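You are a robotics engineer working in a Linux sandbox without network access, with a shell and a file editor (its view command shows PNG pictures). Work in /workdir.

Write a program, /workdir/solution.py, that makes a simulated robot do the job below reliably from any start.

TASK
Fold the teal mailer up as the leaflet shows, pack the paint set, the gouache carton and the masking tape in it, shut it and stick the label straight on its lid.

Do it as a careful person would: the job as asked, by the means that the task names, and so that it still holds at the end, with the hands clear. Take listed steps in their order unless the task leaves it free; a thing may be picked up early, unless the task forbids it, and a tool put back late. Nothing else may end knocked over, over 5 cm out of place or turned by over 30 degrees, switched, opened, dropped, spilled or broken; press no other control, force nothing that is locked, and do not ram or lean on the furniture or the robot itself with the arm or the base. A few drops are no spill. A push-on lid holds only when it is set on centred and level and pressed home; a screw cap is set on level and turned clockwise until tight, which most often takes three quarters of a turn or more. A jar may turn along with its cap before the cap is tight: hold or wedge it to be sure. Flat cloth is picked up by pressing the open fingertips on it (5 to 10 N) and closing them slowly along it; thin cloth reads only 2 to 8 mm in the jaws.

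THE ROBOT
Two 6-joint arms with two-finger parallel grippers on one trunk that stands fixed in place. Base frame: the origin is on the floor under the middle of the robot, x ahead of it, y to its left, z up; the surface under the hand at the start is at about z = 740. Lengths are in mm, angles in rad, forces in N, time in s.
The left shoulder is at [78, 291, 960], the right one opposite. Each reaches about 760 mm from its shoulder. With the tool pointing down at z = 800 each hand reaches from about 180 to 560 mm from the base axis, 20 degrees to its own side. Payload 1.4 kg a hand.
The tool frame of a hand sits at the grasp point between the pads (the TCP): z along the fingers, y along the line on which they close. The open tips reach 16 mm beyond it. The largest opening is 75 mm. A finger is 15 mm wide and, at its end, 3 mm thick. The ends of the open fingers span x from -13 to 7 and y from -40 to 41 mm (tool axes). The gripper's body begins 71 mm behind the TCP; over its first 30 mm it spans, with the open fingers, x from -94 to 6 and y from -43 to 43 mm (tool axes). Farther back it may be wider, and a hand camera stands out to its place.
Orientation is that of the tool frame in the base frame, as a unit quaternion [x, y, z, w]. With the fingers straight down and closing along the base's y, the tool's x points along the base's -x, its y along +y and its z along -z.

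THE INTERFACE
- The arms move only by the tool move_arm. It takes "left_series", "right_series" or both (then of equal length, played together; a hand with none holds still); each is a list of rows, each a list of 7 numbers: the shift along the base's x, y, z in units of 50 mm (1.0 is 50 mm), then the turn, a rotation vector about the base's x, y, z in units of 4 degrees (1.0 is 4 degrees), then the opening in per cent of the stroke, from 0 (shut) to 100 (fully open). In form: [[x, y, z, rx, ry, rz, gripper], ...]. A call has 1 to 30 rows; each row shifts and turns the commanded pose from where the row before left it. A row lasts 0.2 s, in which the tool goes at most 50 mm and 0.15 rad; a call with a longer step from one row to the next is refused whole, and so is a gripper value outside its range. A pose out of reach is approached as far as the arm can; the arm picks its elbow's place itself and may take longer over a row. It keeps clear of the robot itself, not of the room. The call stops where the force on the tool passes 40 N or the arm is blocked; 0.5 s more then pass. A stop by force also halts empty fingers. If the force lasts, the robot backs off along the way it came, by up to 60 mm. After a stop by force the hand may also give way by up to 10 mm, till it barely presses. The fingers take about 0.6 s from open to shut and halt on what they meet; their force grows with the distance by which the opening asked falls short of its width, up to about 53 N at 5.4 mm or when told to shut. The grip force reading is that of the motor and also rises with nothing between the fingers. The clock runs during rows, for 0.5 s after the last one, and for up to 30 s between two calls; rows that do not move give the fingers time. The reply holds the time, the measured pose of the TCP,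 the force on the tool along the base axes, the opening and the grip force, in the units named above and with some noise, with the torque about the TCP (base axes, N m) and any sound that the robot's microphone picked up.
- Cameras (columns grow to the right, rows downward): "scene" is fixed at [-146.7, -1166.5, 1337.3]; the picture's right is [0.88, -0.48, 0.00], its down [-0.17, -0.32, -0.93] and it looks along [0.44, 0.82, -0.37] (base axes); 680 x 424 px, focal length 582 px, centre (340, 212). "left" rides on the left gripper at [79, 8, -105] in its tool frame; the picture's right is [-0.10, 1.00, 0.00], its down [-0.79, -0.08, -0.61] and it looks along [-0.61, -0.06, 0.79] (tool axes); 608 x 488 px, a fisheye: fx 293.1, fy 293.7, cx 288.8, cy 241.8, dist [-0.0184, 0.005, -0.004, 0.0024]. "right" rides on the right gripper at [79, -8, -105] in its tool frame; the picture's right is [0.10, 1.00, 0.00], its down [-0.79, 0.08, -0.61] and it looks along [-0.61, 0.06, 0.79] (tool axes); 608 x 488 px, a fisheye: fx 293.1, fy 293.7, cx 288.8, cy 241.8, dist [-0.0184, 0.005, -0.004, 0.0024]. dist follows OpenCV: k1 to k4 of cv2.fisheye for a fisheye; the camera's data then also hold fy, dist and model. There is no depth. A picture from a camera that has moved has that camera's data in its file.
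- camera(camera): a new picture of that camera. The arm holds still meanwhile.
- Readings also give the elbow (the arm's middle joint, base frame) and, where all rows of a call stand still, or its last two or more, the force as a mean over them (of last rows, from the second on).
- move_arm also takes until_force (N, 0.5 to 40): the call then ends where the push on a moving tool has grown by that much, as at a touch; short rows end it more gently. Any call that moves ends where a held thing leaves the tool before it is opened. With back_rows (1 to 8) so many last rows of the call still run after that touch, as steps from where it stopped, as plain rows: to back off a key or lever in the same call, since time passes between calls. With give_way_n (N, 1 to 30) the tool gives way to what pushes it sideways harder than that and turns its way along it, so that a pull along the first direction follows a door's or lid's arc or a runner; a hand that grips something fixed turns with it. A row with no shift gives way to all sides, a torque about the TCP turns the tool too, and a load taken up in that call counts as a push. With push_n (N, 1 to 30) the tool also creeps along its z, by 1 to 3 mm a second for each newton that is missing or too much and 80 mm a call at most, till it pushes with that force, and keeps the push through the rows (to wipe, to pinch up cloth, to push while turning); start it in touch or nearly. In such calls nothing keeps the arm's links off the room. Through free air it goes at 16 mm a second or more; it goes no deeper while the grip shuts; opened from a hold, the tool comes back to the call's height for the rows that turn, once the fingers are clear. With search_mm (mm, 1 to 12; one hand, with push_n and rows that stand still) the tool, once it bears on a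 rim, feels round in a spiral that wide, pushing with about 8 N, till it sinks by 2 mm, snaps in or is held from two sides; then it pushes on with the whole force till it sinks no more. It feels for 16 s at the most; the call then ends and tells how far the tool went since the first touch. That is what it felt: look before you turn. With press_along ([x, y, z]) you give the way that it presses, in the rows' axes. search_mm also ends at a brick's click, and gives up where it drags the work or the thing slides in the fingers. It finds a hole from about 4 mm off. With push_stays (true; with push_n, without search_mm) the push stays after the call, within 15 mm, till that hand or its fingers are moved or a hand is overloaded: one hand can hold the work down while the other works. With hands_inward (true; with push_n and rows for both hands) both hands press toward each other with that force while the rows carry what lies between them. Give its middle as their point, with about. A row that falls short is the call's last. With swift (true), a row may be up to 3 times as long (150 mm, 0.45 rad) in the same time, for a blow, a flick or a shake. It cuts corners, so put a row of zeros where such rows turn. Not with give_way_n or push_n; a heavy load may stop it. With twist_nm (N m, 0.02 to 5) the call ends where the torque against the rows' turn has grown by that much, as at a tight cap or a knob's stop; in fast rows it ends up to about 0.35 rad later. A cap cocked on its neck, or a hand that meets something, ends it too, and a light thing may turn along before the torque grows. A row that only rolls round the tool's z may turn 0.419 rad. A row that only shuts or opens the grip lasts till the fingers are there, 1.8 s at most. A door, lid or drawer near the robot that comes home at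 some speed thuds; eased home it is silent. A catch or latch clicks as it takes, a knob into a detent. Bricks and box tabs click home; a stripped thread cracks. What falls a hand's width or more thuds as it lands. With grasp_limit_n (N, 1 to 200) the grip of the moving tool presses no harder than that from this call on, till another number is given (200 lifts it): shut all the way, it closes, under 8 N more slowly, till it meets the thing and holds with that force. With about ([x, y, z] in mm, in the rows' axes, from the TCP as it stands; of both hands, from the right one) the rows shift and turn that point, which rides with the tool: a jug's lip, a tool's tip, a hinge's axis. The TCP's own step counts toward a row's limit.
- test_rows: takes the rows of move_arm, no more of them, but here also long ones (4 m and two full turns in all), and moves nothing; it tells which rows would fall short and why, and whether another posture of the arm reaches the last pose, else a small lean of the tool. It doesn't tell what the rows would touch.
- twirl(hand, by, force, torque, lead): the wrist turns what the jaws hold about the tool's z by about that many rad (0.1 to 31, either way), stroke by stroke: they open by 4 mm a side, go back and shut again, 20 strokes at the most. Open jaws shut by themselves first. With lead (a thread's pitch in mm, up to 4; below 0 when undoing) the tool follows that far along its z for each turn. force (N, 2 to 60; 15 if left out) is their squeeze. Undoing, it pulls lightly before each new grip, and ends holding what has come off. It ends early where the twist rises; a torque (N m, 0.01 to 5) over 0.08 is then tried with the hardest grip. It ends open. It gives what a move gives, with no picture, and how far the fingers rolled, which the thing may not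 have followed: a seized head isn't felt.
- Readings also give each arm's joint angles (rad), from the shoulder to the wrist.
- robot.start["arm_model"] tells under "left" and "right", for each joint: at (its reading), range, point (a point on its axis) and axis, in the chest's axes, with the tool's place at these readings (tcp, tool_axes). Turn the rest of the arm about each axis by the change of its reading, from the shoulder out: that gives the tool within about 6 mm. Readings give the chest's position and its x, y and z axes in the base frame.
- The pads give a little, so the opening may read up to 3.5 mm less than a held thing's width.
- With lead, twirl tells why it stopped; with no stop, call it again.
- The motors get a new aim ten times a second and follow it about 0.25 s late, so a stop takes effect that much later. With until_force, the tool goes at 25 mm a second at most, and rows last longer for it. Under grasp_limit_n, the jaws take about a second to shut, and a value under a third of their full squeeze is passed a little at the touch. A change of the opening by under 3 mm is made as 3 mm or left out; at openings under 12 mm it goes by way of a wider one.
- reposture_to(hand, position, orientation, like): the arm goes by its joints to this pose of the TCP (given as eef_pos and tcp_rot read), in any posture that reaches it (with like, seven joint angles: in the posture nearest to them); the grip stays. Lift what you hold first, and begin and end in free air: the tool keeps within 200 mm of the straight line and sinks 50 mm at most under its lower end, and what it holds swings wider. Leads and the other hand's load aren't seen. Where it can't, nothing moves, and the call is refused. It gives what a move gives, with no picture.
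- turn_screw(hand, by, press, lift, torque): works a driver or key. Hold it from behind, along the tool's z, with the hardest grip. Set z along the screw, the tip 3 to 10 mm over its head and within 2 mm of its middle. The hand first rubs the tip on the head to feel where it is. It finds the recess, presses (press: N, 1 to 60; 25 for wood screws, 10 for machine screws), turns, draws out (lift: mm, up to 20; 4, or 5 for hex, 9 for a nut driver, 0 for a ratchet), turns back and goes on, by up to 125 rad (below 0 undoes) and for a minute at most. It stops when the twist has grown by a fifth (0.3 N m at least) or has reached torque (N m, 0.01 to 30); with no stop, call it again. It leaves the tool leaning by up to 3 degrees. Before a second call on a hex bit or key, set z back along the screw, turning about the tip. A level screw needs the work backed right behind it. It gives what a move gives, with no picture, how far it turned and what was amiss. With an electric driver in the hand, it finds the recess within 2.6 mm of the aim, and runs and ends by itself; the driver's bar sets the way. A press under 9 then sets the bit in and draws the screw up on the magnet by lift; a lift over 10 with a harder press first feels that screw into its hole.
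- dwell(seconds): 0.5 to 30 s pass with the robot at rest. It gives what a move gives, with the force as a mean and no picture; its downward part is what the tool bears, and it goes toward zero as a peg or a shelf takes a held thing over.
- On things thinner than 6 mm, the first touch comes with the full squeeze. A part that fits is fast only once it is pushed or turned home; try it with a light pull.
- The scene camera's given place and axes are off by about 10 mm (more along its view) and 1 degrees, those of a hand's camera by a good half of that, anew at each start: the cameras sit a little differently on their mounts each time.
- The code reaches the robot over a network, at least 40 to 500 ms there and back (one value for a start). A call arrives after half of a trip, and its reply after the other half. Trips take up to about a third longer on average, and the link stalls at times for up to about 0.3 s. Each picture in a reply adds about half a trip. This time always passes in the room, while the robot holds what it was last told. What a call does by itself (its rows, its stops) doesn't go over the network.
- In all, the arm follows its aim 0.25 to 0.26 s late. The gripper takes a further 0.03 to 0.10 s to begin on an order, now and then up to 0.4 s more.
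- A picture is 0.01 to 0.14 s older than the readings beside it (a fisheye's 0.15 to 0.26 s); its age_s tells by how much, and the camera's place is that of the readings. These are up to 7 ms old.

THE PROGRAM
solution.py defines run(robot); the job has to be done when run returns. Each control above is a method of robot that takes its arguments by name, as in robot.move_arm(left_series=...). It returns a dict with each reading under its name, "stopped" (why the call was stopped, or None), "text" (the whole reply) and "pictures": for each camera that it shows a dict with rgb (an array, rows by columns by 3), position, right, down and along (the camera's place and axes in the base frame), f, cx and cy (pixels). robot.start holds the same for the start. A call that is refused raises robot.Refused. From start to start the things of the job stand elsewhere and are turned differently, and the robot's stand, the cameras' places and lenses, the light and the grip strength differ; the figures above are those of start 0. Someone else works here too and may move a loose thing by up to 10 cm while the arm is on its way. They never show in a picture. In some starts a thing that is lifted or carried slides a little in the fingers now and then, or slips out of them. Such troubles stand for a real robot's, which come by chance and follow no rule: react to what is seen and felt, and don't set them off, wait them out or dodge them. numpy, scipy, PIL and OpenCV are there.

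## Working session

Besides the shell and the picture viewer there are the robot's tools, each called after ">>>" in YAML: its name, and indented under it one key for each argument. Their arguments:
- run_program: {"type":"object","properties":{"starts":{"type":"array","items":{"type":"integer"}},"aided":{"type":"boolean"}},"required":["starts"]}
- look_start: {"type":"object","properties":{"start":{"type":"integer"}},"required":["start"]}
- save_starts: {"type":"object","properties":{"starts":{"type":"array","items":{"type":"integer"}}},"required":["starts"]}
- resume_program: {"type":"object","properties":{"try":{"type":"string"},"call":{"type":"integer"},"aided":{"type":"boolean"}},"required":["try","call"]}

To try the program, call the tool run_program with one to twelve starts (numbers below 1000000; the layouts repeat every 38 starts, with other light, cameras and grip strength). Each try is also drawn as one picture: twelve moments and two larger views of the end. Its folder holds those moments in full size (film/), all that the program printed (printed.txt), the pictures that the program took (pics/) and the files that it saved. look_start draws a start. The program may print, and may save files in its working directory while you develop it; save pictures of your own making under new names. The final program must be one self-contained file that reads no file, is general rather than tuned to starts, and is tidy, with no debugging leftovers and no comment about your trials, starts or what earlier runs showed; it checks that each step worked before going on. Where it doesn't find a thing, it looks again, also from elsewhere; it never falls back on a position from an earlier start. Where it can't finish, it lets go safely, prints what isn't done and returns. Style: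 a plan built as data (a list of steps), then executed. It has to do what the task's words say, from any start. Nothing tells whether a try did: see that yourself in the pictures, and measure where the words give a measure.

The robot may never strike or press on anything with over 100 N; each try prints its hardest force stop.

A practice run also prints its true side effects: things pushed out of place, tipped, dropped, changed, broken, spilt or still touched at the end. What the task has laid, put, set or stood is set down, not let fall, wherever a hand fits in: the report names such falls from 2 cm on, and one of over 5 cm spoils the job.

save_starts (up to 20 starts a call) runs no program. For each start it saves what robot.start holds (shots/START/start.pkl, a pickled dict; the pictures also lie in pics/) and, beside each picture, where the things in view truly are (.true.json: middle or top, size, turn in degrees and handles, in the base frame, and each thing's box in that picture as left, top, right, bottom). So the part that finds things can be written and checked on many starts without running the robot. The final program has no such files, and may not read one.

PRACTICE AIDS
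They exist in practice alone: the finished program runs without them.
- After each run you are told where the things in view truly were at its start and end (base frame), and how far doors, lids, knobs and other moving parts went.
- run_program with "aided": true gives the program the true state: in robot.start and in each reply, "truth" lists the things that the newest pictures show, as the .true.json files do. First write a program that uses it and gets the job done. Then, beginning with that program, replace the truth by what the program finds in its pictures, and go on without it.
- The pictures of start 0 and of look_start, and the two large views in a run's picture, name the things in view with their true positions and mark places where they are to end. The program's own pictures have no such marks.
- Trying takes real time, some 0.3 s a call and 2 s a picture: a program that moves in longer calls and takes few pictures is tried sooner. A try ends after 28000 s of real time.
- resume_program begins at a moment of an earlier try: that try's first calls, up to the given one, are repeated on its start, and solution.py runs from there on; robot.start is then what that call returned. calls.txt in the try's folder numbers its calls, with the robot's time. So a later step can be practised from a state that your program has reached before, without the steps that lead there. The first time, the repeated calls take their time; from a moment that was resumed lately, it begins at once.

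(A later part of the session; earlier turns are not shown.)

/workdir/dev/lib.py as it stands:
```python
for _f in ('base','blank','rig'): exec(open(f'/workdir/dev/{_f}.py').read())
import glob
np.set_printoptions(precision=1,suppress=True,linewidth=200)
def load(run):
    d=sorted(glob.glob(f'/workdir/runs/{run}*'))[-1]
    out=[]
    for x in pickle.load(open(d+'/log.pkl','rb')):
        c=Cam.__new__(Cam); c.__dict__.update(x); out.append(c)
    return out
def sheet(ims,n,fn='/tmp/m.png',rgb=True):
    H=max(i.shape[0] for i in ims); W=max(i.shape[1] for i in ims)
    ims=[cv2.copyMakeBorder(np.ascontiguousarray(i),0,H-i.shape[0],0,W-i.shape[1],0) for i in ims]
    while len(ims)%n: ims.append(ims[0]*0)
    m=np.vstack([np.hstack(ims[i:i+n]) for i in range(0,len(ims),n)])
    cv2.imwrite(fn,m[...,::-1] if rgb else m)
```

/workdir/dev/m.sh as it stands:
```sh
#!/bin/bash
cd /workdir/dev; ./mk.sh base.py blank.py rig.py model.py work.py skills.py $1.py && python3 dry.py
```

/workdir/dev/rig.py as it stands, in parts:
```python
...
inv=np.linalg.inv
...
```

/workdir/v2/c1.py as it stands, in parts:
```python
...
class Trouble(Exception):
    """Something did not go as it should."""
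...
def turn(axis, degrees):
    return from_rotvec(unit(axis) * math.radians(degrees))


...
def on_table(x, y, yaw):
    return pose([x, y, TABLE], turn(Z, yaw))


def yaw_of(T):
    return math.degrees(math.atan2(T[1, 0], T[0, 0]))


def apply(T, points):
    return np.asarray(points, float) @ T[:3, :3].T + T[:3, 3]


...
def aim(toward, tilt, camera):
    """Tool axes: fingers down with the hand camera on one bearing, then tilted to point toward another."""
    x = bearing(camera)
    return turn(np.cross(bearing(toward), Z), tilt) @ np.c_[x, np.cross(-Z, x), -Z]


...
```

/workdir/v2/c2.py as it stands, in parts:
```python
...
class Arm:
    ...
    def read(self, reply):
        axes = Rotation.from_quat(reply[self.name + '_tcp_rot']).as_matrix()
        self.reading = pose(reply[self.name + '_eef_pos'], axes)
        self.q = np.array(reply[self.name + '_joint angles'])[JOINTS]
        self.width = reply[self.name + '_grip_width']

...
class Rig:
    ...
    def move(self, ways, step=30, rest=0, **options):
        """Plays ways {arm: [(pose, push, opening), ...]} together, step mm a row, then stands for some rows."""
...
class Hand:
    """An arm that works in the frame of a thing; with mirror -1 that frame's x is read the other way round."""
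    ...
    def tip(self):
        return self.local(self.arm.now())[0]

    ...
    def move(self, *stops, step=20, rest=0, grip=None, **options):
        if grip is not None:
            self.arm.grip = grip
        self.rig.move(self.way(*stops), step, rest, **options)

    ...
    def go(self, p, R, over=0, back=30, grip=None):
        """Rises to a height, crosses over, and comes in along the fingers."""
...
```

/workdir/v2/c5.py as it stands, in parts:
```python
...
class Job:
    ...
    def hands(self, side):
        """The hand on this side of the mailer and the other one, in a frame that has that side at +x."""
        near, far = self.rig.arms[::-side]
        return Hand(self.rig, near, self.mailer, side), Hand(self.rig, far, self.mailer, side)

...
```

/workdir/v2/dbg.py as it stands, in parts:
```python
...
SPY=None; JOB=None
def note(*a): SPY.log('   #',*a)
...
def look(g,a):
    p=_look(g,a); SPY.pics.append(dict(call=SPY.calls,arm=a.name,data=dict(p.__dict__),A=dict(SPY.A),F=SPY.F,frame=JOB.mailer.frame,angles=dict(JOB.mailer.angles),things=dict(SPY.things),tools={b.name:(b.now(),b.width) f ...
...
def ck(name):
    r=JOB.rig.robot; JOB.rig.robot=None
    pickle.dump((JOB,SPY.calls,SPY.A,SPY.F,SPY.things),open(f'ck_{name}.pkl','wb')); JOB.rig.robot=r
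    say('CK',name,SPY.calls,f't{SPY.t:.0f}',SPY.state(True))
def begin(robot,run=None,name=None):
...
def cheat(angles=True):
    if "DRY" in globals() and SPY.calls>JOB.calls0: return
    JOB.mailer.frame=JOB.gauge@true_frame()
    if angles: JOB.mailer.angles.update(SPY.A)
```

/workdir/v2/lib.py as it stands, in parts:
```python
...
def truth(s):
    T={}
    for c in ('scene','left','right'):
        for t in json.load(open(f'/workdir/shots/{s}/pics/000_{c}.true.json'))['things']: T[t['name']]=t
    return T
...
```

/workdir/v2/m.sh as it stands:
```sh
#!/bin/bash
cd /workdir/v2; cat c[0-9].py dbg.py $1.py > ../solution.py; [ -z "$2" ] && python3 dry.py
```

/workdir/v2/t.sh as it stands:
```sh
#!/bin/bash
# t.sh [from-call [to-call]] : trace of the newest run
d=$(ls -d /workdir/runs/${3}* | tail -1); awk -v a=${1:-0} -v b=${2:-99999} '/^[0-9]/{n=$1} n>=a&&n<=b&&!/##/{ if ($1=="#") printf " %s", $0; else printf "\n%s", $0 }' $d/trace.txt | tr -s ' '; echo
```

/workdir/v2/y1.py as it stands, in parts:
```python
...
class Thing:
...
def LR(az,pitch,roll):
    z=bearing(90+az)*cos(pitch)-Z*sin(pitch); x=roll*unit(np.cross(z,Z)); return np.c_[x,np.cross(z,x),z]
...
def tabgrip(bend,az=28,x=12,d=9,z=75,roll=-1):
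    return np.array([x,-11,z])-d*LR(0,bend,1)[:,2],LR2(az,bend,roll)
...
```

```bash
cd /workdir/v2 && cat dbg.py dry.py drypatch.py lib.py off.py p.py; for i in 11 12 13 14 15 16 17 18 19 20 21 22 23 28 30 31; do echo "#### x$i"; cat x$i.py; done
```

```text
# ================================================================ development harness
import sys,types,pickle,glob,traceback,os,time
np.set_printoptions(precision=1,suppress=True,linewidth=200)
NAMES={'front wall':'front','back wall':'back','lid':'lid','tuck flap':'flap'}
for s_,n_ in {1:'right',-1:'left'}.items():
    for k_,v_ in {'front ear':'front ear','back ear':'back ear','lid wing':'wing','outer wall':'outer','wall top':'top','inner wall':'inner'}.items(): NAMES[n_+' '+k_]=(v_,s_)
def short(n): return n[:2] if isinstance(n,str) else ''.join(w[0] for w in n[0].split()).upper()+('r' if n[1]>0 else 'l')
HAND_BALLS=np.array([[-4,0,0,10],[-14,0,-22,22],[-25,0,-48,32],[-62,0,-58,24],[-18,20,-85,26],[-18,-20,-85,26],[-70,20,-85,26],[-70,-20,-85,26],[-44,0,-125,32],[-44,0,-166,36],[75,0,-115,22],[45,0,-125,12],[15,0,-125,12]],float)
GUARD=np.array([[0,-3,-4,7,8],[0,-86,-5,-57,11],[0,-2,28,-58,9],[0,-2,-28,-58,9],[0,-38,-6,-132,19],[0,-89,35,-71,7],[0,-85,-38,-86,8],[0,-43,0,-162,34],[0,91,0,-118,7],[0,48,0,-117,7],
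  [1,34,-3,-13,29],[2,-1,9,-1,49],[2,-9,-42,71,23],[2,-17,-39,12,26],[1,-30,2,-4,31],[3,-3,7,-10,47],[3,-4,8,22,44],[3,-2,-32,65,32],[3,0,-27,107,37],[3,-12,-30,142,38],[3,-24,-32,178,39],[3,0,0,224,46],[3,-11,3,266,56],[3,-41,-45,212,49]],float)
def _axes(z,x):
    z=unit(z); x=unit(x-z*(x@z)); return np.c_[x,np.cross(z,x),z]
def gap(A,B): return (norm(A[:,None,:3]-B[None,:,:3],axis=2)-A[:,None,3]-B[None,:,3]).min()
def guard(a,q):
    T,P,A=a.nominal(q); F=np.array([T,pose(P[4],_axes(A[5],A[4])),pose(P[3],_axes(A[4],A[3])),pose(P[3],_axes(P[2]-P[3],A[3]))])[GUARD[:,0].astype(int)]
    return np.c_[np.einsum('kij,kj->ki',F[:,:3,:3],GUARD[:,1:4])+F[:,:3,3],GUARD[:,4]]
def balls(a,q,real=True):
    T=a.actual(q)[0] if real else a.nominal(q)[0]
    return np.c_[apply(T,HAND_BALLS[:,:3]),HAND_BALLS[:,3]]
def hand_points(w):
    P=[]
    for z,x0,t in zip(*[np.interp(np.linspace(15,-57,19),[-57,-40,-20,0,15],v) for v in ([-57,-40,-20,0,15],[-100,-58,-39,-20,-8],[22,16,9,5,3])]):
        for x in np.linspace(x0,5,max(3,int((5-x0)/8))):
            for s in (1,-1): P+=[(x,s*w/2,z),(x,s*(w/2+t),z)]
    P+=[(x,y,z) for x in np.linspace(-94,6,9) for y in np.linspace(-43,43,7) for z in (-63,-90)]
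    P+=[(-44+30*math.cos(a),30*math.sin(a),z) for a in np.arange(8)*math.pi/4 for z in (-110,-140,-170,-195)]
    P+=[(x,y,z) for x in (62,88) for y in (-22,0,22) for z in (-98,-130)]
    return np.array(P,float)
from scipy.spatial import cKDTree
import functools
@functools.lru_cache(None)
def cloud(w):
    P=list(hand_points(w))+[(x,y,z) for x in np.linspace(-94,6,11) for y in np.linspace(-43,43,10) for z in (-63,-76,-89,-102) if z in (-63,-102) or x in (-94,6) or abs(y)==43]
    P+=[(x,y,-122) for x in range(0,70,10) for y in (-10,10)]+[(x,y,z) for x in (62,75,88) for y in (-22,-11,0,11,22) for z in (-98,-114,-130)]
    P+=[(-44+33*cos(a),33*sin(a),z) for a in range(0,360,24) for z in range(-110,-200,-12)]
    P=np.array(P,float); return P,cKDTree(P)
def apart(A,wa,B,wb):
    return cloud(5*round(wa/5))[1].query(apply(inv(A)@B,cloud(5*round(wb/5))[0]),distance_upper_bound=60)[0].min().clip(0,60)-3
def panel_gap(P,angles,name):
    L=apply(inv(panel_pose(name,angles)),P); a=np.array(PANELS[name][3],float); d=np.roll(a,-1,0)-a; r=L[:,None,:2]-a
    t=np.clip((r*d).sum(2)/(d*d).sum(1),0,1); e=norm(r-t[...,None]*d,axis=2).min(1)
    cross=((r[...,1]<0)!=(r[...,1]<d[:,1]))&(r[...,0]<d[:,0]*r[...,1]/(d[:,1]+1e-9)); e[cross.sum(1)%2==1]=0
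    return np.hypot(e,np.maximum(np.abs(L[:,2]-1.5)-1.5,0))
def clear(T,w,angles,skip=25,below=12):
    H=hand_points(w); P=apply(T,H[H[:,2]<15-skip])
    d={short(n):panel_gap(P,angles,n).min() for n in PANELS}; d['table']=P[:,2].min()
    return {n:round(v) for n,v in sorted(d.items(),key=lambda t:t[1])[:3] if v<below}
class Spy:
    def __init__(s,robot):
        s.robot=robot; s.start=robot.start; s.calls=0; s.A={}; s.F=None; s.things={}; s.shown={}; s.t=0; s.see(robot.start); s.file=open('trace.txt','w'); s.warn={}; s.pics=[]; s.sounds=[]
    def see(s,r):
        s.t=r.get('time',s.t); s.last=r
        for t in r.get('truth') or []:
            n=t['name'].replace('teal mailer ',''); s.things[n]=t
            if n in NAMES and 'now' in t: s.A[NAMES[n]]=t['now']
            if n=='teal mailer': s.F=t
    def state(s,full=False):
        d={short(n):round(v) for n,v in s.A.items()}
        if s.F: d['@']=(*[round(c) for c in s.F['centre']],round(s.F['yaw']),round(s.F.get('tilt',0)))
        o=' '.join(f'{k}={v}'.replace(' ','') for k,v in d.items() if (v if full else v!=s.shown.get(k,0))); s.shown=d; return o
    def log(s,*a): print(*a,file=s.file,flush=True)
    def __getattr__(s,name):
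        if name=='Refused': return s.robot.Refused
        def call(**kw):
            r=getattr(s.robot,name)(**kw); s.calls+=1; s.see(r); return r
        return call
SPY=None; JOB=None
def note(*a): SPY.log('   #',*a)
def say(*a): print(*a); SPY.log('   ##',*a)
_row=Arm.row; _send=Rig.send; _look=Rig.look
def row(a,T,push,grip):
    r=_row(a,T,push,grip); a.__dict__.setdefault('_rows',[]).append((a.target,a.target+a.bend,grip)); return r
def send(g,rows,options):
    n=max(map(len,rows.values())); Q=[a.__dict__.pop('_rows',None) or [(a.target,a.target+a.bend,a.grip)]*n for a in g.arms]; w=[]
    gs=min(apart(*[v for a,q in zip(g.arms,Q) for v in (a.actual(q[i][0])[0],q[i][2])]) for i in range(n)); gc=min(gap(*(guard(a,q[i][1]) for a,q in zip(g.arms,Q))) for i in range(n))
    if gs<10 or gc<10: w.append(f'GAP{gs:.0f}/{gc:.0f}')
    for a,q in zip(g.arms,Q):
        if a.name+'_series' not in rows: continue
        qc=np.array([x[1] for x in q]); lim=np.minimum(qc-a.limits[0],a.limits[1]-qc).min(0)
        if lim.min()<.02: w.append(f'{a.name[0]}JOINT{lim.argmin()}')
        B=np.concatenate([balls(a,x,False) for x in qc])
        if 'DRY' in globals() and JOB.mailer.frame is not None:
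            Fi=inv(JOB.mailer.frame); A=JOB.mailer.angles; hits={}
            for i,x in enumerate(q):
                T=Fi@a.actual(x[0])[0]
                for k,v in clear(T,x[2],A,0 if TRAVEL else 35,12 if TRAVEL else 3).items(): hits[k]=min(hits.get(k,(99,)),(v,i))
                G=guard(a,x[0])[10:]; P=apply(Fi,G[:,:3]); v=min([(panel_gap(P,A,k)-G[:,3]).min() for k in PANELS]+[(P[:,2]-G[:,3]).min()])
                if v<10: hits['arm']=min(hits.get('arm',(99,)),(round(v),i))
            if hits: w.append(a.name[0]+'HIT '+' '.join(f'{k}:{v}@{i}' for k,(v,i) in hits.items()))
        if ((B[:,0]-B[:,3]<165)&(B[:,2]-B[:,3]<860)).any(): w.append(a.name[0]+'BODY')
    try:
        r=_send(g,rows,options)
        if r: w.append(f'HALT{r}')
        return r
    except Trouble as e: w.append('STOP '+str(e)); raise
    finally:
        F=JOB.mailer.frame if JOB.mailer.frame is not None else np.eye(4); o=[]
        for a in g.arms:
            if a.name+'_series' not in rows: continue
            T=inv(F)@a.now(); p=apply(T,a.point); e=p-apply(inv(F)@a.goal(),a.point); f=F[:3,:3].T@a.push
            i=lambda v:','.join(f'{x:.0f}' for x in v)
            o.append(f'{a.name[0].upper()} {i(p)} e{i(e)}'+(f' f{i(f)}' if norm(f) else '')+f' w{a.width:.0f}')
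            c=clear(T,a.width,SPY.A or JOB.mailer.angles,below=4)
            if c: o.append('!'+','.join(c))
        snd=[l for l in SPY.last['text'].split('\n') if 'sound' in l.lower() or 'heard' in l.lower()]
        SPY.log(SPY.calls,*o,'|',SPY.state(),*w,*snd)
        if w: SPY.warn[SPY.calls]=w
def look(g,a):
    p=_look(g,a); SPY.pics.append(dict(call=SPY.calls,arm=a.name,data=dict(p.__dict__),A=dict(SPY.A),F=SPY.F,frame=JOB.mailer.frame,angles=dict(JOB.mailer.angles),things=dict(SPY.things),tools={b.name:(b.now(),b.width) for b in g.arms})); return p
TRAVEL=False; _travel=Rig.travel
def travel(g,*a,**k):
    global TRAVEL
    TRAVEL=True
    try: _travel(g,*a,**k)
    finally: TRAVEL=False
Rig.travel=travel
Arm.row=row; Rig.send=send; Rig.look=look
_m=types.ModuleType('sol'); sys.modules['sol']=_m
for _k,_v in list(globals().items()):
    if isinstance(_v,type) and _v.__module__==Arm.__module__ and _v is not Arm: setattr(_m,_k,_v); _v.__module__='sol'
_m.Arm=Arm; Arm.__module__='sol'
def ck(name):
    r=JOB.rig.robot; JOB.rig.robot=None
    pickle.dump((JOB,SPY.calls,SPY.A,SPY.F,SPY.things),open(f'ck_{name}.pkl','wb')); JOB.rig.robot=r
    say('CK',name,SPY.calls,f't{SPY.t:.0f}',SPY.state(True))
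def begin(robot,run=None,name=None):
    global SPY,JOB
    SPY=Spy(robot)
    if run:
        JOB,SPY.calls,SPY.A,SPY.F,SPY.things=pickle.load(open(glob.glob(f'/workdir/runs/{run}_*/ck_{name}.pkl')[0],'rb')); JOB.rig.robot=SPY; SPY.state(); JOB.calls0=SPY.calls
        if 'DRY' in globals(): robot.bind(JOB); SPY.A={}
    else:
        JOB=Job(SPY)
        if 'DRY' in globals(): robot.bind(JOB)
    return JOB
def run(robot):
    try: experiment(robot)
    except Trouble as e: say('TROUBLE',e)
    except Exception: say(traceback.format_exc()[-900:])
    finally:
        if SPY:
            say('END',SPY.calls,f't{SPY.t:.0f}',SPY.state(True),list(SPY.warn)); pickle.dump(SPY.pics,open('pics.pkl','wb'))
def true_frame(): return on_table(*SPY.F['centre'][:2],SPY.F['yaw'])
def cheat(angles=True):
    if "DRY" in globals() and SPY.calls>JOB.calls0: return
    JOB.mailer.frame=JOB.gauge@true_frame()
    if angles: JOB.mailer.angles.update(SPY.A)
"""Kinematic dry run of ../solution.py"""
import sys,os,pickle,numpy as np
src=open('/workdir/solution.py').read(); ns={'__name__':'solx'}
os.makedirs('/tmp/dry',exist_ok=True); os.chdir('/tmp/dry')
exec(compile(src,'/workdir/solution.py','exec'),ns); ns['DRY']=True
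Rot=ns['Rotation']; st=pickle.load(open('/workdir/shots/11/start.pkl','rb')); st.pop('truth',None)
class Mock:
    start=st; t=0
    def bind(s,job): s.g=job.rig
    def reply(s):
        r=dict(time=round(s.t,1),stopped=None,text='',truth=[],pictures=st['pictures'])
        for a in s.g.arms:
            h=a.name; q=a.target+a.bend*ns['FLEX']/(1+ns['FLEX']); T=a.nominal(q)[0]
            r[h+'_eef_pos']=T[:3,3]; r[h+'_tcp_rot']=Rot.from_matrix(T[:3,:3]).as_quat(); r[h+'_joint angles']=np.insert(q,2,0)
            r[h+'_grip_width']=a.grip; r[h+'_force']=[0,0,0]; r[h+'_grip_force']=0; r[h+'_ft_torque']=[0,0,0]
        return r
    def move_arm(s,left_series=None,right_series=None,**kw):
        s.t+=.7+.2*len(left_series or right_series); return s.reply()
    def camera(s,camera): return s.reply()
    Refused=KeyError
    def reposture_to(s,**k): return s.reply()
    def dwell(s,seconds): return s.reply()
exec(open('/workdir/v2/drypatch.py').read(),ns)
ns['run'](Mock())
def _vb(self,arm,picture):
    self.mailer.frame=on_table(424,25,-67); self.survey.views.append((arm,arm.q,None,0,np.zeros(6)))
Job.view_blank=_vb
Job.sight=lambda s,*a,**k:None
import glob,pickle,json,sys,time
for _f in ('c1','c2','c3'): exec(open(f'/workdir/v2/{_f}.py').read())
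np.set_printoptions(precision=1,suppress=True,linewidth=200)
def start(s): return pickle.load(open(f'/workdir/shots/{s}/start.pkl','rb'))
def truth(s):
    T={}
    for c in ('scene','left','right'):
        for t in json.load(open(f'/workdir/shots/{s}/pics/000_{c}.true.json'))['things']: T[t['name']]=t
    return T
def sheet(ims,n,fn='/tmp/m.png'):
    H=max(i.shape[0] for i in ims); W=max(i.shape[1] for i in ims)
    ims=[cv2.copyMakeBorder(np.ascontiguousarray(i),0,H-i.shape[0],0,W-i.shape[1],0) for i in ims]
    while len(ims)%n: ims.append(ims[0]*0)
    cv2.imwrite(fn,np.vstack([np.hstack(ims[i:i+n]) for i in range(0,len(ims),n)])[...,::-1])
import glob,pickle,json,sys,time,os
os.makedirs('/tmp/dry',exist_ok=True); os.chdir('/tmp/dry')
for _f in sorted(glob.glob('/workdir/v2/c[0-9].py'))+['/workdir/v2/dbg.py']: exec(compile(open(_f).read(),_f,'exec'))
def load(run,name): return pickle.load(open(glob.glob(f'/workdir/runs/{run}_*/ck_{name}.pkl')[0],'rb'))[0]
def pics(run):
    out=pickle.load(open(glob.glob(f'/workdir/runs/{run}_*/pics.pkl')[0],'rb'))
    for d in out: d['p']=Picture.__new__(Picture); d['p'].__dict__.update(d['data'])
    return out
def start(s): return pickle.load(open(f'/workdir/shots/{s}/start.pkl','rb'))
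def truth(s):
    T={}
    for c in ('scene','left','right'):
        for t in json.load(open(f'/workdir/shots/{s}/pics/000_{c}.true.json'))['things']: T[t['name']]=t
    return T
def sheet(ims,n,fn='/tmp/m.png'):
    H=max(i.shape[0] for i in ims); W=max(i.shape[1] for i in ims)
    ims=[cv2.copyMakeBorder(np.ascontiguousarray(i),0,H-i.shape[0],0,W-i.shape[1],0) for i in ims]
    while len(ims)%n: ims.append(ims[0]*0)
    cv2.imwrite(fn,np.vstack([np.hstack(ims[i:i+n]) for i in range(0,len(ims),n)])[...,::-1])
import itertools
ST=start(13); RIG=Rig(type('R',(),{'start':ST}))
def hands(F,side=1):
    m=Mailer(); m.frame=F; near,far=RIG.arms[::-side]
    return Hand(RIG,near,m,side),Hand(RIG,far,m,side)
def st(h,p,R,f=(0,0,0),pt=TIP,w=0,q=None):
    """margin, balls, guard, body gap, tool pose in the (mirrored) mailer frame, q"""
    a=h.arm; h.work_with(pt); T=h.pose(np.array(p,float),R); q,e=a.solve(T,a.rest if q is None else q)
    qc=q+a.point_jacobian(q).T@(h.axes()@np.array(f,float))*(1+FLEX)/STIFFNESS
    m=-e/100 if e>1 else min(min((x-a.limits[0]).min(),(a.limits[1]-x).min(),x[2]-.45) for x in (q,qc))
    B=balls(a,qc); body=np.where(B[:,2]-B[:,3]<860,B[:,0]-B[:,3]-168,99).min()
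    return dict(m=m,B=balls(a,q),G=guard(a,qc),body=body,T=pose(np.array(p,float)-R@pt,R),q=q,w=w)
def cl(s,A,skip=25):
    c=clear(s['T'],s['w'],A,skip,99); return min([(v,k) for k,v in c.items()]+[(99,'')])
def path(h,stops):
    """stops: (angles,p,R,f,pt,w)"""
    out=[]; q=None
    for A,*x in stops: s=st(h,*x,q=q); q=s['q']; s['A']=A; out.append(s)
    return out
def report(P,skip=25): return dict(m=round(min(s['m'] for s in P),2),body=round(min(s['body'] for s in P)),cl=[cl(s,s['A'],skip) for s in P])
def pair(s,P): return min(apart(s['T'],s['w'],x['T'],x['w']) for x in P),min(gap(s['G'],x['G']) for x in P)
def search(cases,p,f,tilts=(0,15,30,45,55),towards=range(0,360,20),cams=range(0,360,45),n=6,pt=TIP,w=0,skip=25):
    """cases: (hand, path of the other hand)"""
    out=[]
    for tilt in tilts:
        for to in (towards if tilt else [0]):
            for cam in cams:
                R=aim(to,tilt,to+cam); s=dict(T=pose(np.array(p,float)-R@pt,R),w=w)
                c=min(cl(s,x['A'],skip) for x in cases[0][1][::2]+cases[0][1][-1:])
                if c[0]<3: continue
                r=[]
                for h,P in cases:
                    s=st(h,p,R,f,pt,w); r.append((s['m'],s['body'],*pair(s,P)))
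                    if s['m']<.08: break
                r=np.min(r,0)
                if r[0]>=.08: out.append((min(r[1]+10,r[2],r[3],c[0]+8,40)+10*min(r[0],.5),(to,tilt,(to+cam)%360),r.round(2).tolist(),c))
    for x in sorted(out,key=lambda x:-x[0])[:n]: print(round(x[0]),x[1],'m%.2f body%.0f gap%.0f guard%.0f'%tuple(x[2]),x[3])
def face(name,A,x,r,off=-3):
    """a point off the outer face of a panel (flat coordinates) and its normal"""
    P=panel_pose(name,A); return apply(P,[x,r,off]),P[:3,2]
import sys
exec(open('/workdir/v2/off.py').read())
run=sys.argv[1]; P=pics(run); sel=eval(sys.argv[2]) if len(sys.argv)>2 else range(len(P))
crop=eval(sys.argv[3]) if len(sys.argv)>3 else None
ims=[P[i]['p'].rgb for i in sel]
if crop: ims=[cv2.resize(i[crop[1]:crop[3],crop[0]:crop[2]],None,fx=crop[4],fy=crop[4],interpolation=cv2.INTER_CUBIC) for i in ims]
sheet(ims,min(len(ims),int(sys.argv[4]) if len(sys.argv)>4 else 2)); print([P[i]['call'] for i in sel])
#### x11
def slide(j,hand,end):
    m=j.mailer; hand.work_with(TIP); p,n,up=spot('front',{'front':85},34,-30); R=aim(0,20,180); p=p+n*1.5
    hand.go(p,R,260,back=45,grip=30); hand.move((p,R),grip=0,rest=4)
    start=m.frame; stops=[]
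    for t in np.linspace(0,1,5)[1:]:
        m.frame=blend(start,end,t); stops+=hand.way((p,R,-Z))[hand.arm]
    j.rig.move({hand.arm:stops},step=12,rest=2)
    hand.move((p,R),grip=30,rest=3); hand.withdraw(60)
def ears(j,side):
    near,far=j.hands(side); A=j.mailer.angles
    j.hold(far,[-10,0],lean(-20,30),[0,0,-15])
    near.work_with(TIP)
    for name,y,R,r in (('front ear',-1,lean(25,0),36),('back ear',1,lean(45,30),36)):
        def at(b,r=r):
            p,n,up=spot((name,1),{**A,(name,1):b},r,y*80); return p-n*(8 if y<0 else 10),R,n*1.5
        s=at(-20)[0]; near.go(s+[35,0,0],R,100,back=0,grip=0)
        near.move((s,R),*[at(b) for b in (0,30,60,90,120,140,152)],step=10,rest=2); note(SPY.state(True))
        near.move(*[at(b)[:2] for b in (152,120,90,65)],([150,y*20,60],R),step=14)
    far.withdraw(25); far.move(([-10,-10,110],lean(-20,30)),([-130,-40,130],lean(-20,30)))
def experiment(robot):
    j=begin(robot,'066','back'); h,L=j.hands(1); j.mailer.angles={'front':79,'back':77,'lid':-17}
    h.withdraw(110); j.park(h.arm)
    slide(j,L,on_table(390,30,-90)); ck('slid')
    L.go(np.array([-40,-60,170.]),aim(90,15,250),back=0); j.sight(L.arm,('front','back','lid')); ck('s')
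    ears(j,1); ck('ears1'); ears(j,-1); ck('ears2')
#### x12
def chain(a,b,c,r,y=-10,name='inner'):
    return spot((name,1),{('outer',1):a,('top',1):b,('inner',1):c},r,y)
def steer(hand,stops,force,most,step=8):
    """stops (p,R,grip)"""
    force=np.array(force,float)
    for p,R,grip in stops:
        hand.arm.grip=grip
        hand.move((p,R,force),step=step)
        lag=p-hand.tip(); A=hand.axes()
        force=force+np.clip(.7*np.linalg.solve(A.T@hand.arm.give()@A,lag),-2,2)*[1,0,1]
        force*=min(1,most/(norm(force)+1e-9))
    return force
PIN=np.array([-35,-56.5,32.]); PR=aim(0,28,180)
def pass1(j,side):
    near,far=j.hands(side); far.work_with(TIP)
    far.go(PIN,PR,110,back=45,grip=55); far.move((PIN,PR),grip=0,rest=4); ck('pinched')
    far.move((PIN+Z*22,PR),step=8,rest=2)
    R=lambda t:lean(np.interp(t,[60,120],[28,42]),25)
    near.work_with(pad(R(0),0,20)); near.go(np.array([222,-20,12.]),R(0),60,back=20,grip=20)
    near.move(([222,-20,2],R(0),-2*Z),([200,-20,2],R(0),-2*X-Z),step=4,rest=1); j.rig.look(near.arm)
    far.move((PIN+Z*3,PR),(PIN,PR,-Z),(PIN,PR,-12*Z),step=8,rest=1)
    S=[(10,4,3,45),(25,10,8,44),(45,15,12,42),(60,22,18,40),(68,32,28,40),(70,45,40,40),(68,55,50,40)]
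    steer(near,[(chain(*s)[0],R(sum(s[:3])),20) for s in S],[-1,0,1],6); ck('p1')
    near.move(*[(chain(*s)[0],R(sum(s[:3]))) for s in [(68,55,50,40),(55,40,35,42),(40,28,24,44),(25,15,12,50)]],([225,0,60],R(60)),step=12,rest=1); ck('let')
def experiment(robot):
    j=begin(robot,'068','ears2'); j.mailer.angles={'front':86,'back':61,'lid':-18,**{(n,s):75 for n in('front ear','back ear') for s in SIDES}}
    pass1(j,1)
#### x13
def chain(a,b,c,r,y=-10,name='inner'):
    return spot((name,1),{('outer',1):a,('top',1):b,('inner',1):c},r,y)
PIN=np.array([-35,-56.5,32.]); PR=aim(0,28,180)
def fork(x,z,w,tilt,y=-5,f=(0,0,0),fw=25):
    """inner pad end at x,z"""
    R=lean(tilt,fw); return np.array([x,y,z])+w/2*np.array([cos(tilt),0,-sin(tilt)]),R,np.array(f,float)
def scoop(a,b,c,tilt,y,force,d=20):
    e,n,up=chain(a,b,c,53,y); s=min(max(a+b+c,99-tilt),400)
    back=np.array([cos(s),0,sin(s)]); return e-d*back-3*np.cross(back,Y),lean(tilt,25),n*force
def under(j,side):
    near,far=j.hands(side); far.work_with(TIP); near.work_with(TIP)
    far.move((PIN+Z*32,PR),step=8,rest=2)
    R=lean(38,25)
    near.go(np.array([222,-30,14.]),R,60,back=20,grip=0)
    near.move(([222,-30,7],R),([196,-30,7],R,-1.5*X),step=5,rest=2)
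    j.rig.move({**far.way((PIN+Z*3,PR),(PIN,PR,-Z),(PIN,PR,-18*Z)),**near.way(scoop(9,5,3,40,-25,.7))},step=8,rest=1); ck('under')
    for s in ((22,11,6,44,-20,1.2),(38,18,9,46,-15,1.5),(55,22,9,46,-10,1.5),(72,23,9,44,-10,2),(88,25,10,42,-10,2)):
        near.move(scoop(*s),step=8)
    ck('up')
def roll(j,side):
    near,far=j.hands(side)
    for x,z,w,t,y,f in ((70,78,50,35,-5,(-2,0,-1)),(58,68,53,32,-5,(-2,0,-2))):
        near.move(fork(x,z,w,t,y,f),step=8,grip=w,rest=1)
    ck('over')
    for x,z,w,t,f in ((52,58,48,24,(-3,0,-4)),(53,45,43,14,(-3,0,-7)),(57,35,38,6,(-3,0,-10)),(65,28,30,2,(-3,0,-10)),(75,26,20,0,(-2,0,-6)),(85,26,10,0,(-1,0,-2))):
        near.move(fork(x,z,w,t,-5,f),step=6,grip=w,rest=1)
    near.move(fork(85,26,10,0,-5),grip=0,rest=3); ck('shut')
    near.move(fork(85,26,10,0,-5),grip=30,rest=3); near.withdraw(60); ck('open')
#### x14
exec(open('/workdir/v2/x13.py').read().split('def experiment')[0])
def experiment(robot):
    j=begin(robot,'072','pulled'); near,far=j.hands(1); near.work_with(TIP); R=lean(0,25)
    near.move(([200,-20,80],R))
    far.move((PIN,PR),step=8); under(j,1); roll(j,1)
#### x15
exec(open('/workdir/v2/x13.py').read().split('def experiment')[0])
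def experiment(robot):
    j=begin(robot,'072','pulled'); near,far=j.hands(1); near.work_with(TIP); R=lean(0,24)
    near.move(([92,4,60],R),([92,4,22],R),step=10,rest=1,grip=30)
    near.move(([90,4,22],R),grip=0,rest=6,grasp_limit_n=8)
    near.move(([90,2,8],R,-6*Z),step=4,rest=2); near.push(-12*Z); j.rig.look(near.arm)
    near.push(-12*Z,grasp_limit_n=200,rest=4); ck('both')
    far.move((PIN,PR),step=8); far.move((PIN,PR),grip=40,rest=3); far.withdraw(70); ck('free')
#### x16
exec(open('/workdir/v2/x13.py').read().split('def experiment')[0])
def drag(j,hand,wall,press=14):
    hand.work_with(TIP); R=lean(0,22)
    at=lambda a:spot(('back ear',1),{'back':a,('back ear',1):90},33,56.5+9)[0]*[0,1,1]+[90,0,0]
    hand.go(at(wall)+[5,0,0],R,110,back=55,grip=40)
    hand.move((at(wall),R),grip=0,rest=6,grasp_limit_n=8)
    hand.move((at(wall),R,-Z),(at((wall+90)/2),R,-5*Z),(at(90),R,-8*Z),step=4,rest=1); hand.push(-press*Z); hand.push(-press*Z,grasp_limit_n=200,rest=3)
def experiment(robot):
    j=begin(robot,'074','up'); near,far=j.hands(1); near.work_with(TIP)
    near.move(*[scoop(*s,0)[:2] for s in ((72,23,9,44,-10),(55,15,5,46,-10),(35,10,0,46,-10))],step=12,rest=1)
    far.move((PIN,PR),step=8); far.move((PIN,PR),grip=40,rest=3); far.withdraw(70); ck('free')
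    L,_=j.hands(-1); drag(j,L,72); ck('held')
    for s in ((55,15,6,46,-10,1),(72,20,8,44,-10,2),(88,25,10,42,-10,2)): near.move(scoop(*s),step=8)
    roll(j,1)
#### x17
exec(open('/workdir/v2/x16.py').read().split('def experiment(robot):\n    j=begin(robot,\'074\'')[0])
def experiment(robot):
    j=begin(robot,'078','up'); near,far=j.hands(1); near.work_with(TIP)
    for x,z,w,t,f in ((76,78,20,30,(-1,0,-1)),(78,70,45,25,(-1,0,-1.5)),(76,66,62,28,(-1,0,-1.5)),(58,66,53,30,(-3,0,-2)),(52,58,48,24,(-3,0,-3)),(53,45,43,14,(-3,0,-5)),(57,35,38,6,(-3,0,-7)),(65,28,30,2,(-3,0,-7)),(75,26,20,0,(-2,0,-5)),(85,26,10,0,(-1,0,-2))):
        near.move(fork(x,z,w,t,-5,f,32),step=6,grip=w,rest=1)
    near.move(fork(85,26,10,0,-5,fw=32),grip=0,rest=3); j.rig.look(near.arm); j.rig.look(far.arm); ck('shut')
    near.move(fork(85,26,10,0,-5,fw=32),grip=50,rest=3); ck('open')
#### x18
exec(open('/workdir/v2/y1.py').read())
def experiment(robot):
    j=begin(robot,'080','held'); back2(j); h,L=j.hands(1)
    slide(j,L,on_table(410,30,-90)); ck('slid')
    ear(j,h,1,'front'); ck('e1'); j.mailer.angles['back']=68; ear(j,h,1,'back',150); j.mailer.angles['back']=58; ck('e2'); drag(j,h,1); ck('drag')
    L.move((PIN,PR),step=8); L.move((PIN,PR),grip=36,rest=3); L.withdraw(70); L,h=j.hands(-1); j.mailer.angles['front']=82
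    ear(j,L,-1,'front'); ck('e3'); ear(j,L,-1,'back'); ck('e4'); stand(j,L); ck('stood')
    under(j,-1); roll(j,-1)
#### x19
exec(open('/workdir/v2/y1.py').read())
def experiment(robot):
    j=begin(robot,'092','w1'); h,L=j.hands(1); cheat(); let_go(L,40,60); j.park(h.arm); L.go(np.array([-120,-40,170.]),lean(-10,20),back=0); cheat()
    clamp(j,-1); L=j.hands(-1)[0]; shove(j,L,on_table(375,20,-90)); let_go(L,40,60); L.go(np.array([200,-20,150.]),lean(25,10),back=0); cheat(); ck('c')
    topgrip(j,1); ck('t2'); cheat(); wing(j,-1); ck('w2'); clamp(j,-1); ck('cl'); flap(j,j.hands(-1)[1]); ck('flap')
#### x20
exec(open('/workdir/v2/y1.py').read())
def experiment(robot):
    j=begin(robot,'093','w2'); cheat(); clamp(j,-1); ck('cl'); flap(j,j.hands(-1)[1]); ck('flap'); let_go(j.hands(-1)[0],36,50); cheat()
    rest_on_wall(j,-1); ck('rest'); cheat(); close(j); j.hands(-1)[0].withdraw(60); j.rig.look(j.rig.left); j.rig.look(j.rig.right); ck('end')
#### x21
exec(open('/workdir/v2/y1.py').read())
def experiment(robot):
    j=begin(robot,'095','flap'); j.mailer.angles.update(lid=-31,flap=75); let_go(j.hands(-1)[0],36,50); j.park(j.rig.right); cheat()
    put(j,'gouache carton',*pick(j,'gouache carton',8),-27,8); cheat(); nudge(j,-27,-20,22); ck('carton'); cheat()
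    put(j,'paint set',*pick(j,'paint set',14),36,-10); ck('paint'); cheat()
    put(j,'masking tape',*pick(j,'masking tape',8),-42,-10); j.rig.look(j.rig.left); ck('packed')
    for name in ('gouache carton','paint set','masking tape'): say(name,apply(inv(true_frame()),SPY.things[name]['centre']),SPY.things[name]['yaw'])
#### x22
exec(open('/workdir/v2/y1.py').read())
def experiment(robot):
    j=begin(robot,'096','packed'); j.mailer.angles.update(lid=-31,flap=75); b=j.hands(1)[1]; b.go(np.array([-230,-20,110.]),b.goal()[1],back=0); j.park(j.rig.left); cheat()
    lower(j); ck('low'); cheat(); tuck(j); j.rig.look(j.rig.left); j.rig.look(j.rig.right); ck('shut')
#### x23
exec(open('/workdir/v2/y1.py').read())
def experiment(robot):
    j=begin(robot,'095','cl'); h=j.hands(-1)[1]; A=j.mailer.angles
    def at(a,f):
        p,n,up=spot('flap',{'back':A['back'],'lid':a-A['back'],'flap':f},18,-30); return p+1.5*n,turn(X,a+f-90)@aim(0,25,180)
    h.move(h.goal(),step=8)
    for s in ((70,45),(50,85),(35,115),(25,135),(20,150)): h.move(at(*s),step=12)
    for k in range(5): h.move(h.goal(),rest=24)
    h.move(at(35,115),at(50,90),step=12,rest=1); let_go(h,40,70)
    for k in range(4): h.move(h.goal(),rest=24)
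    ck('flap')
#### x28
exec(open('/workdir/v2/y1.py').read())
def experiment(robot):
    j=begin(robot,'098','flap'); j.mailer.angles.update(lid=-37,flap=88); let_go(j.hands(-1)[0],36,50); j.park(j.rig.right); cheat()
    put(j,'gouache carton',*pick(j,'gouache carton',8),5,6); cheat(); nudge(j,0,-22,22); cheat()
    put(j,'paint set',*pick(j,'paint set',22),-18,-12); cheat()
    put(j,'masking tape',*pick(j,'masking tape',8),43,-12)
    b=j.hands(1)[1]; b.go(np.array([-230,-20,110.]),b.goal()[1],back=0); cheat(); ck('packed')
    shut3(j); ck('shut')
#### x30
exec(open('/workdir/v2/y1.py').read())
def experiment(robot):
    j=begin(robot,'050','cal'); rig=j.rig; j.gauge=j.mailer.frame@inv(true_frame()); j.park(rig.left); j.park(rig.right)
    t=SPY.things['label']; F=j.gauge@on_table(*t['centre'][:2],t['yaw']); h=Hand(rig,rig.right,Thing(F)); first=200
    for az,bend,roll,d in ((30,45,-1,9),(40,32,-1,9),(15,22,-1,9),(40,15,-1,9)):
        R=LR2(az,bend,roll); b=-LR(0,bend,1)[:,2]; p=np.array([0,-11,75.])+d*b; note(az,bend,roll)
        h.go(p+b*40,R,first,back=0,grip=44 if bend>30 else 30); first=0
        h.move((p,R),step=8,rest=2); h.move((p,R),grip=0,rest=6); z=h.tip()[2]
        for tw in (-6,-12,-18,8):
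            h.move((p,turn(b,-tw)@R,3*Z),step=8,rest=3); note(tw,SPY.last['right_ft_torque'],SPY.last['right_grip_force']); lab()
            if h.tip()[2]-z>7: ck('a'); rig.look(rig.right); return
        h.move((p,R),rest=1); h.move((p,R),grip=30,rest=3); h.move((p+b*40,R),step=5,rest=1)
#### x31
exec(open('/workdir/v2/y1.py').read())
def experiment(robot):
    j=begin(robot,'105','parked'); rig=j.rig; peel(j,35); ck('free'); cheat(); h,L=j.hands(1)
    h.go(*tabgrip(30,z=115),130,back=0); lab()
    L.go(np.array([-150,10,100.]),aim(0,25,180),150,back=0,grip=75); rig.look(rig.left); rig.look(rig.right); ck('over')
    for z in (95,85,76,68,62):
        h.move(tabgrip(30,z=z),step=4,rest=2); rig.look(rig.left); lab()
    ck('laid')
```

```bash
cd /workdir/v2 && python3 -c "
exec(open('lib.py').read())
T=truth(11)
for k,v in T.items():
    if 'label' in k or 'leaf' in k or k=='teal mailer': print(v)
print(list(T))
"; ./t.sh 418 440 121 | cut -c1-260; ls ../runs | tail -14 | tr '\n' ' '
```

```text
{'name': 'teal mailer', 'centre': [424.0, 25.0, 741.0], 'size': [186.0, 113.0, 3.0], 'yaw': -67.0, 'tilt': 0, 'foot_top_z': [740.0, 743.0], 'box': [481, 194, 567, 279]}
{'name': 'label', 'centre': [473.0, -305.0, 815.0], 'size': [80.0, 66.0, 0.0], 'yaw': -85.0, 'tilt': 0, 'foot_top_z': [815.0, 816.0], 'box': [324, 273, 371, 310]}
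{'name': 'label feeder', 'centre': [523.0, -301.0, 777.0], 'size': [120.0, 118.0, 75.0], 'yaw': -85.0, 'tilt': 0, 'foot_top_z': [740.0, 815.0], 'box': [304, 253, 372, 341]}
['teal mailer', 'paint set', 'teal mailer inside', 'gouache carton', 'masking tape', 'label', 'teal mailer left inner wall', 'sienna watercolour pan', 'teal mailer left wall top', 'teal mailer left outer wall', 'lime watercolour pan', 'rose watercolour pan', 'teal mailer left front ear', 'label feeder', 'teal mailer left back ear', 'grey watercolour pan']

419 R 353,14,105 e0,-0,2 w40 | 
420 R 351,49,81 e-1,2,1 w40 | 
421 R 351,48,80 e-0,1,-1 w0 | # label [473.0, -305.0, 822.0] -85.0 0 [815.0, 829.0] feeder [523.0, -301.0, 777.0] 0 [-1.7, -0.9, 0.8]
422 R 352,47,80 e1,1,0 w0 | # 12 [0.02, 0.05, -0.05] # label [469.0, -302.0, 823.0] -81.0 45 [794.0, 851.0] feeder [523.0, -301.0, 777.0] 0 [0.9, -0.9, 0.0]
423 R 350,53,94 e-1,6,14 f0,0,3 w0 | # label [474.0, -301.0, 841.0] -79.0 51 [815.0, 867.0] feeder [523.0, -301.0, 777.0] 0 [-0.8, -0.7, 0.4]
424 R 350,47,141 e-1,0,1 w0 | # label [469.0, -303.0, 887.0] -80.0 48 [861.0, 912.0] feeder [523.0, -301.0, 777.0] 0 [0.0, 0.1, -3.1]
425 R 14,-17,119 e2,2,-1 w0 | # label [385.0, 26.0, 865.0] -84.0 53 [838.0, 891.0] feeder [523.0, -301.0, 777.0] 0 [-0.9, 0.2, 0.7]
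426 L -150,10,99 e0,-0,-1 w75 | 
429 R 14,-19,97 e2,-0,-2 w0 | # label [383.0, 26.0, 843.0] -85.0 52 [817.0, 870.0] feeder [523.0, -301.0, 777.0] 0 None
431 R 13,-18,89 e1,1,-1 w0 | # label [383.0, 27.0, 834.0] -84.0 52 [808.0, 861.0] feeder [523.0, -301.0, 777.0] 0 None
433 R 12,-19,80 e0,0,-1 w0 | # label [383.0, 27.0, 826.0] -85.0 52 [799.0, 853.0] feeder [523.0, -301.0, 777.0] 0 None
435 R 11,-19,72 e-1,-0,-1 w0 | # label [383.0, 27.0, 820.0] -85.0 52 [796.0, 845.0] feeder [523.0, -301.0, 777.0] 0 None
437 R 11,-18,66 e-1,1,-0 w0 !li | li=88 fl=92 # label [382.0, 27.0, 819.0] -85.0 51 [800.0, 838.0] feeder [523.0, -301.0, 777.0] 0 None
108_start11 109_start11 110_start11 111_start11 112_start11 113_start11 114_start11 115_start11 116_start11 117_start11 118_start11 119_start11 120_start11 121_start11 
```

View /workdir/start0/pics/000_scene.png

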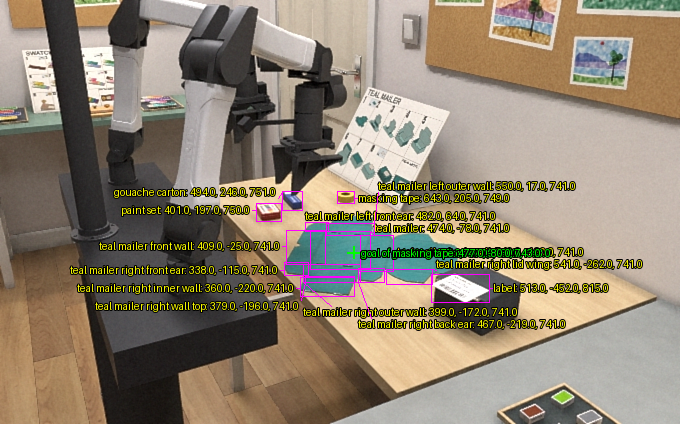

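```bash
cd /workdir/v2 && for r in 114 116 120; do echo "== $r"; ./t.sh 40 440 $r | cut -c1-230 | sed 's/feeder \[523.0, -301.0, 777.0\] 0//g' | tail -16; done; ls ../runs/121_start11; head -c 1500 ../runs/121_start11/printed.txt
```

```text
== 114

41 L -340,-20,205 e0,0,0 w75 | 
42 R 268,-280,207 e2,-0,2 w75 | 
43 R 354,-147,89 e0,0,1 w30 | 
44 R 334,-102,75 e-2,1,-1 w30 | # label [473.0, -305.0, 815.0] -85.0 0 [815.0, 816.0]  [-0.9, -0.5, 0.8]
46 R 336,-102,77 e-0,1,1 w0 | # label [473.0, -305.0, 819.0] -85.0 7 [812.0, 825.0]  [-0.3, -1.8, 2.8]
48 R 337,-100,89 e1,3,13 f0,0,3 w0 | # label [475.0, -304.0, 830.0] -83.0 20 [814.0, 847.0]  [0.1, 0.1, -0.8]
49 R 336,-99,107 e0,4,31 f0,0,7 w0 | # label [474.0, -302.0, 849.0] -81.0 24 [831.0, 867.0]  [0.0, 0.0, -0.6]
== 116
53 R 319,-98,81 e-1,-3,6 w0 | 
54 R 317,-98,81 e-2,-3,5 f0,0,3 w0 | # label [473.0, -305.0, 823.0] -85.0 0 [815.0, 831.0]  [-6.6, -3.9, 4.0]
56 R 318,-98,81 e-1,-3,6 w0 | 
57 R 320,-93,87 e1,2,12 w30 | 
58 R 312,-121,106 e1,0,2 w30 | # label [473.0, -305.0, 815.0] -85.0 0 [815.0, 816.0]  [0.1, -0.3, -0.6] # 0 24 3
59 R 308,-131,93 e0,1,1 w30 | 
60 R 319,-95,75 e0,2,-1 w30 | 
61 R 319,-95,76 e0,2,0 w0 | 
62 R 319,-95,76 e1,2,-0 f0,0,3 w0 | # label [473.0, -305.0, 820.0] -85.0 0 [815.0, 825.0]  [1.6, 2.1, -5.0]
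64 R 320,-95,76 e1,2,0 w0 | 
65 R 320,-93,79 e1,3,2 w30 | 
66 R 308,-133,91 e1,-1,-2 w30 | # label [473.0, -305.0, 815.0] -85.0 0 [815.0, 816.0]  [0.9, 0.4, -1.4] # 40 14 10
67 R 357,-147,89 e2,1,2 w30 | 
68 R 340,-112,79 e-0,-1,2 w30 | 
69 R 338,-113,79 e-2,-2,1 w0 | 
70 R 341,-110,92 e1,2,15 f0,0,3 w0 | # label [477.0, -306.0, 825.0] -84.0 13 [815.0, 836.0]  [-0.5, -0.6, -0.9]
== 120

41 L -340,-20,205 e0,0,0 w75 | 
42 R 267,-281,206 e1,-2,1 w75 | # 30 45 -1
43 R 309,-127,112 e-0,-0,2 w44 | 
44 R 319,-98,83 e2,3,2 w44 | 
45 R 318,-99,82 e1,2,0 w0 | 
46 R 317,-100,81 e-0,1,-0 f0,0,3 w0 | # -6 [0.78, 0.14, -0.3] 52.1 # label [473.0, -305.0, 824.0] -85.0 0 [815.0, 833.0] feeder [523.0, -301.0, 778.0] 0 [3.0, -0.5, -4.0]
47 R 319,-99,83 e2,2,1 f0,0,3 w1 | # -12 [0.87, 0.17, -0.6] 52.1 # label [474.0, -305.0, 826.0] -84.0 2 [816.0, 836.0] feeder [524.0, -301.0, 779.0] 2 [3.5, 0.9, -5.8]
48 R 319,-96,89 e2,4,8 f0,0,3 w0 | # -18 [-0.05, 0.05, -0.04] 52.1 # label [476.0, -299.0, 828.0] -77.0 28 [805.0, 851.0] feeder [524.0, -302.0, 777.0] 0 [-0.8, 0.2, -0.6]
calls.txt
ck_free.pkl
ck_laid.pkl
ck_over.pkl
ck_pinched.pkl
film
film.png
pics
pics.pkl
printed.txt
solution.py
trace.txt
CK pinched 421 t922 Il=86 Tl=93 Ol=90 FEl=90 BEl=90 FEr=90 Wl=98 fr=89 ba=91 Or=90 li=90 BEr=90 Tr=83 Wr=92 Ir=96 fl=89 @=(391,29,741,-90,0)
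CK free 424 t926 Il=86 Tl=93 Ol=90 FEl=90 BEl=90 FEr=90 Wl=98 fr=89 ba=91 Or=90 li=90 BEr=90 Tr=83 Wr=92 Ir=96 fl=89 @=(391,29,741,-90,0)
CK over 428 t934 Il=86 Tl=93 Ol=90 FEl=90 BEl=90 FEr=90 Wl=98 fr=89 ba=91 Or=90 li=90 BEr=90 Tr=83 Wr=92 Ir=96 fl=89 @=(391,29,741,-90,0)
CK laid 438 t944 Il=86 Tl=93 Ol=90 FEl=90 BEl=90 FEr=90 Wl=98 fr=89 ba=91 Or=90 li=88 BEr=90 Tr=83 Wr=92 Ir=96 fl=92 @=(391,29,741,-90,0)
END 438 t944 Il=86 Tl=93 Ol=90 FEl=90 BEl=90 FEr=90 Wl=98 fr=89 ba=91 Or=90 li=88 BEr=90 Tr=83 Wr=92 Ir=96 fl=92 @=(391,29,741,-90,0) []
```

```bash
cd /workdir/v2 && cat >> y1.py <<'E'
def lab(F=None):
    t=SPY.things['label']; f=SPY.things['label feeder']; c=apply(inv(F)@JOB.gauge,t['centre']) if F is not None else t['centre']
    note('lab',c,round(t['yaw']-(yaw_of(inv(JOB.gauge)@F) if F is not None else 0)),'t',t.get('tilt'),np.array(t['foot_top_z'])-740,'fd',f['centre'][2],f['tilt'])
def peel(j,bend,az=35,x=15,roll=-1,tws=(9,13,17,21)):
    rig=j.rig; t=SPY.things['label']; F=j.gauge@on_table(*t['centre'][:2],t['yaw']); h=Hand(rig,rig.right,Thing(F)); b=LR(0,bend,1)[:,2]
    p,R=tabgrip(bend,az,x,roll=roll); h.go(p-b*40,turn(b,roll*tws[0])@R,200,back=0,grip=40)
    for tw in tws:
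        Rt=turn(b,roll*tw)@R
        h.move((p,Rt),step=8,rest=2); h.move((p,Rt),grip=0,rest=6); z=h.tip()[2]; note(tw,SPY.last['right_ft_torque']); lab(F); h.move((p,Rt,3*Z),rest=2); lab(F)
        if h.tip()[2]-z>7 or 'DRY' in globals(): break
        h.move((p,Rt),rest=1); h.move((p,Rt),grip=20,rest=3)
    else: raise Trouble('stuck')
    h.move((p+Z*60,R),step=8,rest=2); lab(F)
E
cat > x32.py <<'E'
exec(open('/workdir/v2/y1.py').read())
def experiment(robot):
    j=begin(robot,'105','parked'); rig=j.rig; peel(j,25); ck('free'); cheat(); h,L=j.hands(1); F=j.mailer.frame
    h.go(*tabgrip(28,35,15,z=115),130,back=0); lab(F)
    L.go(np.array([-150,10,100.]),aim(0,25,180),150,back=0,grip=75); rig.look(rig.left); rig.look(rig.right); ck('over')
E
./m.sh x32; grep 'GAP\|JOI\|BODY\|HIT\|TROU\|Err' /tmp/dry/trace.txt | cut -c1-200
```

```text
CK free 423 t13 @=(391,29,741,-90,0)
CK over 427 t21 @=(391,29,741,-90,0)
END 427 t21 @=(391,29,741,-90,0) []
```

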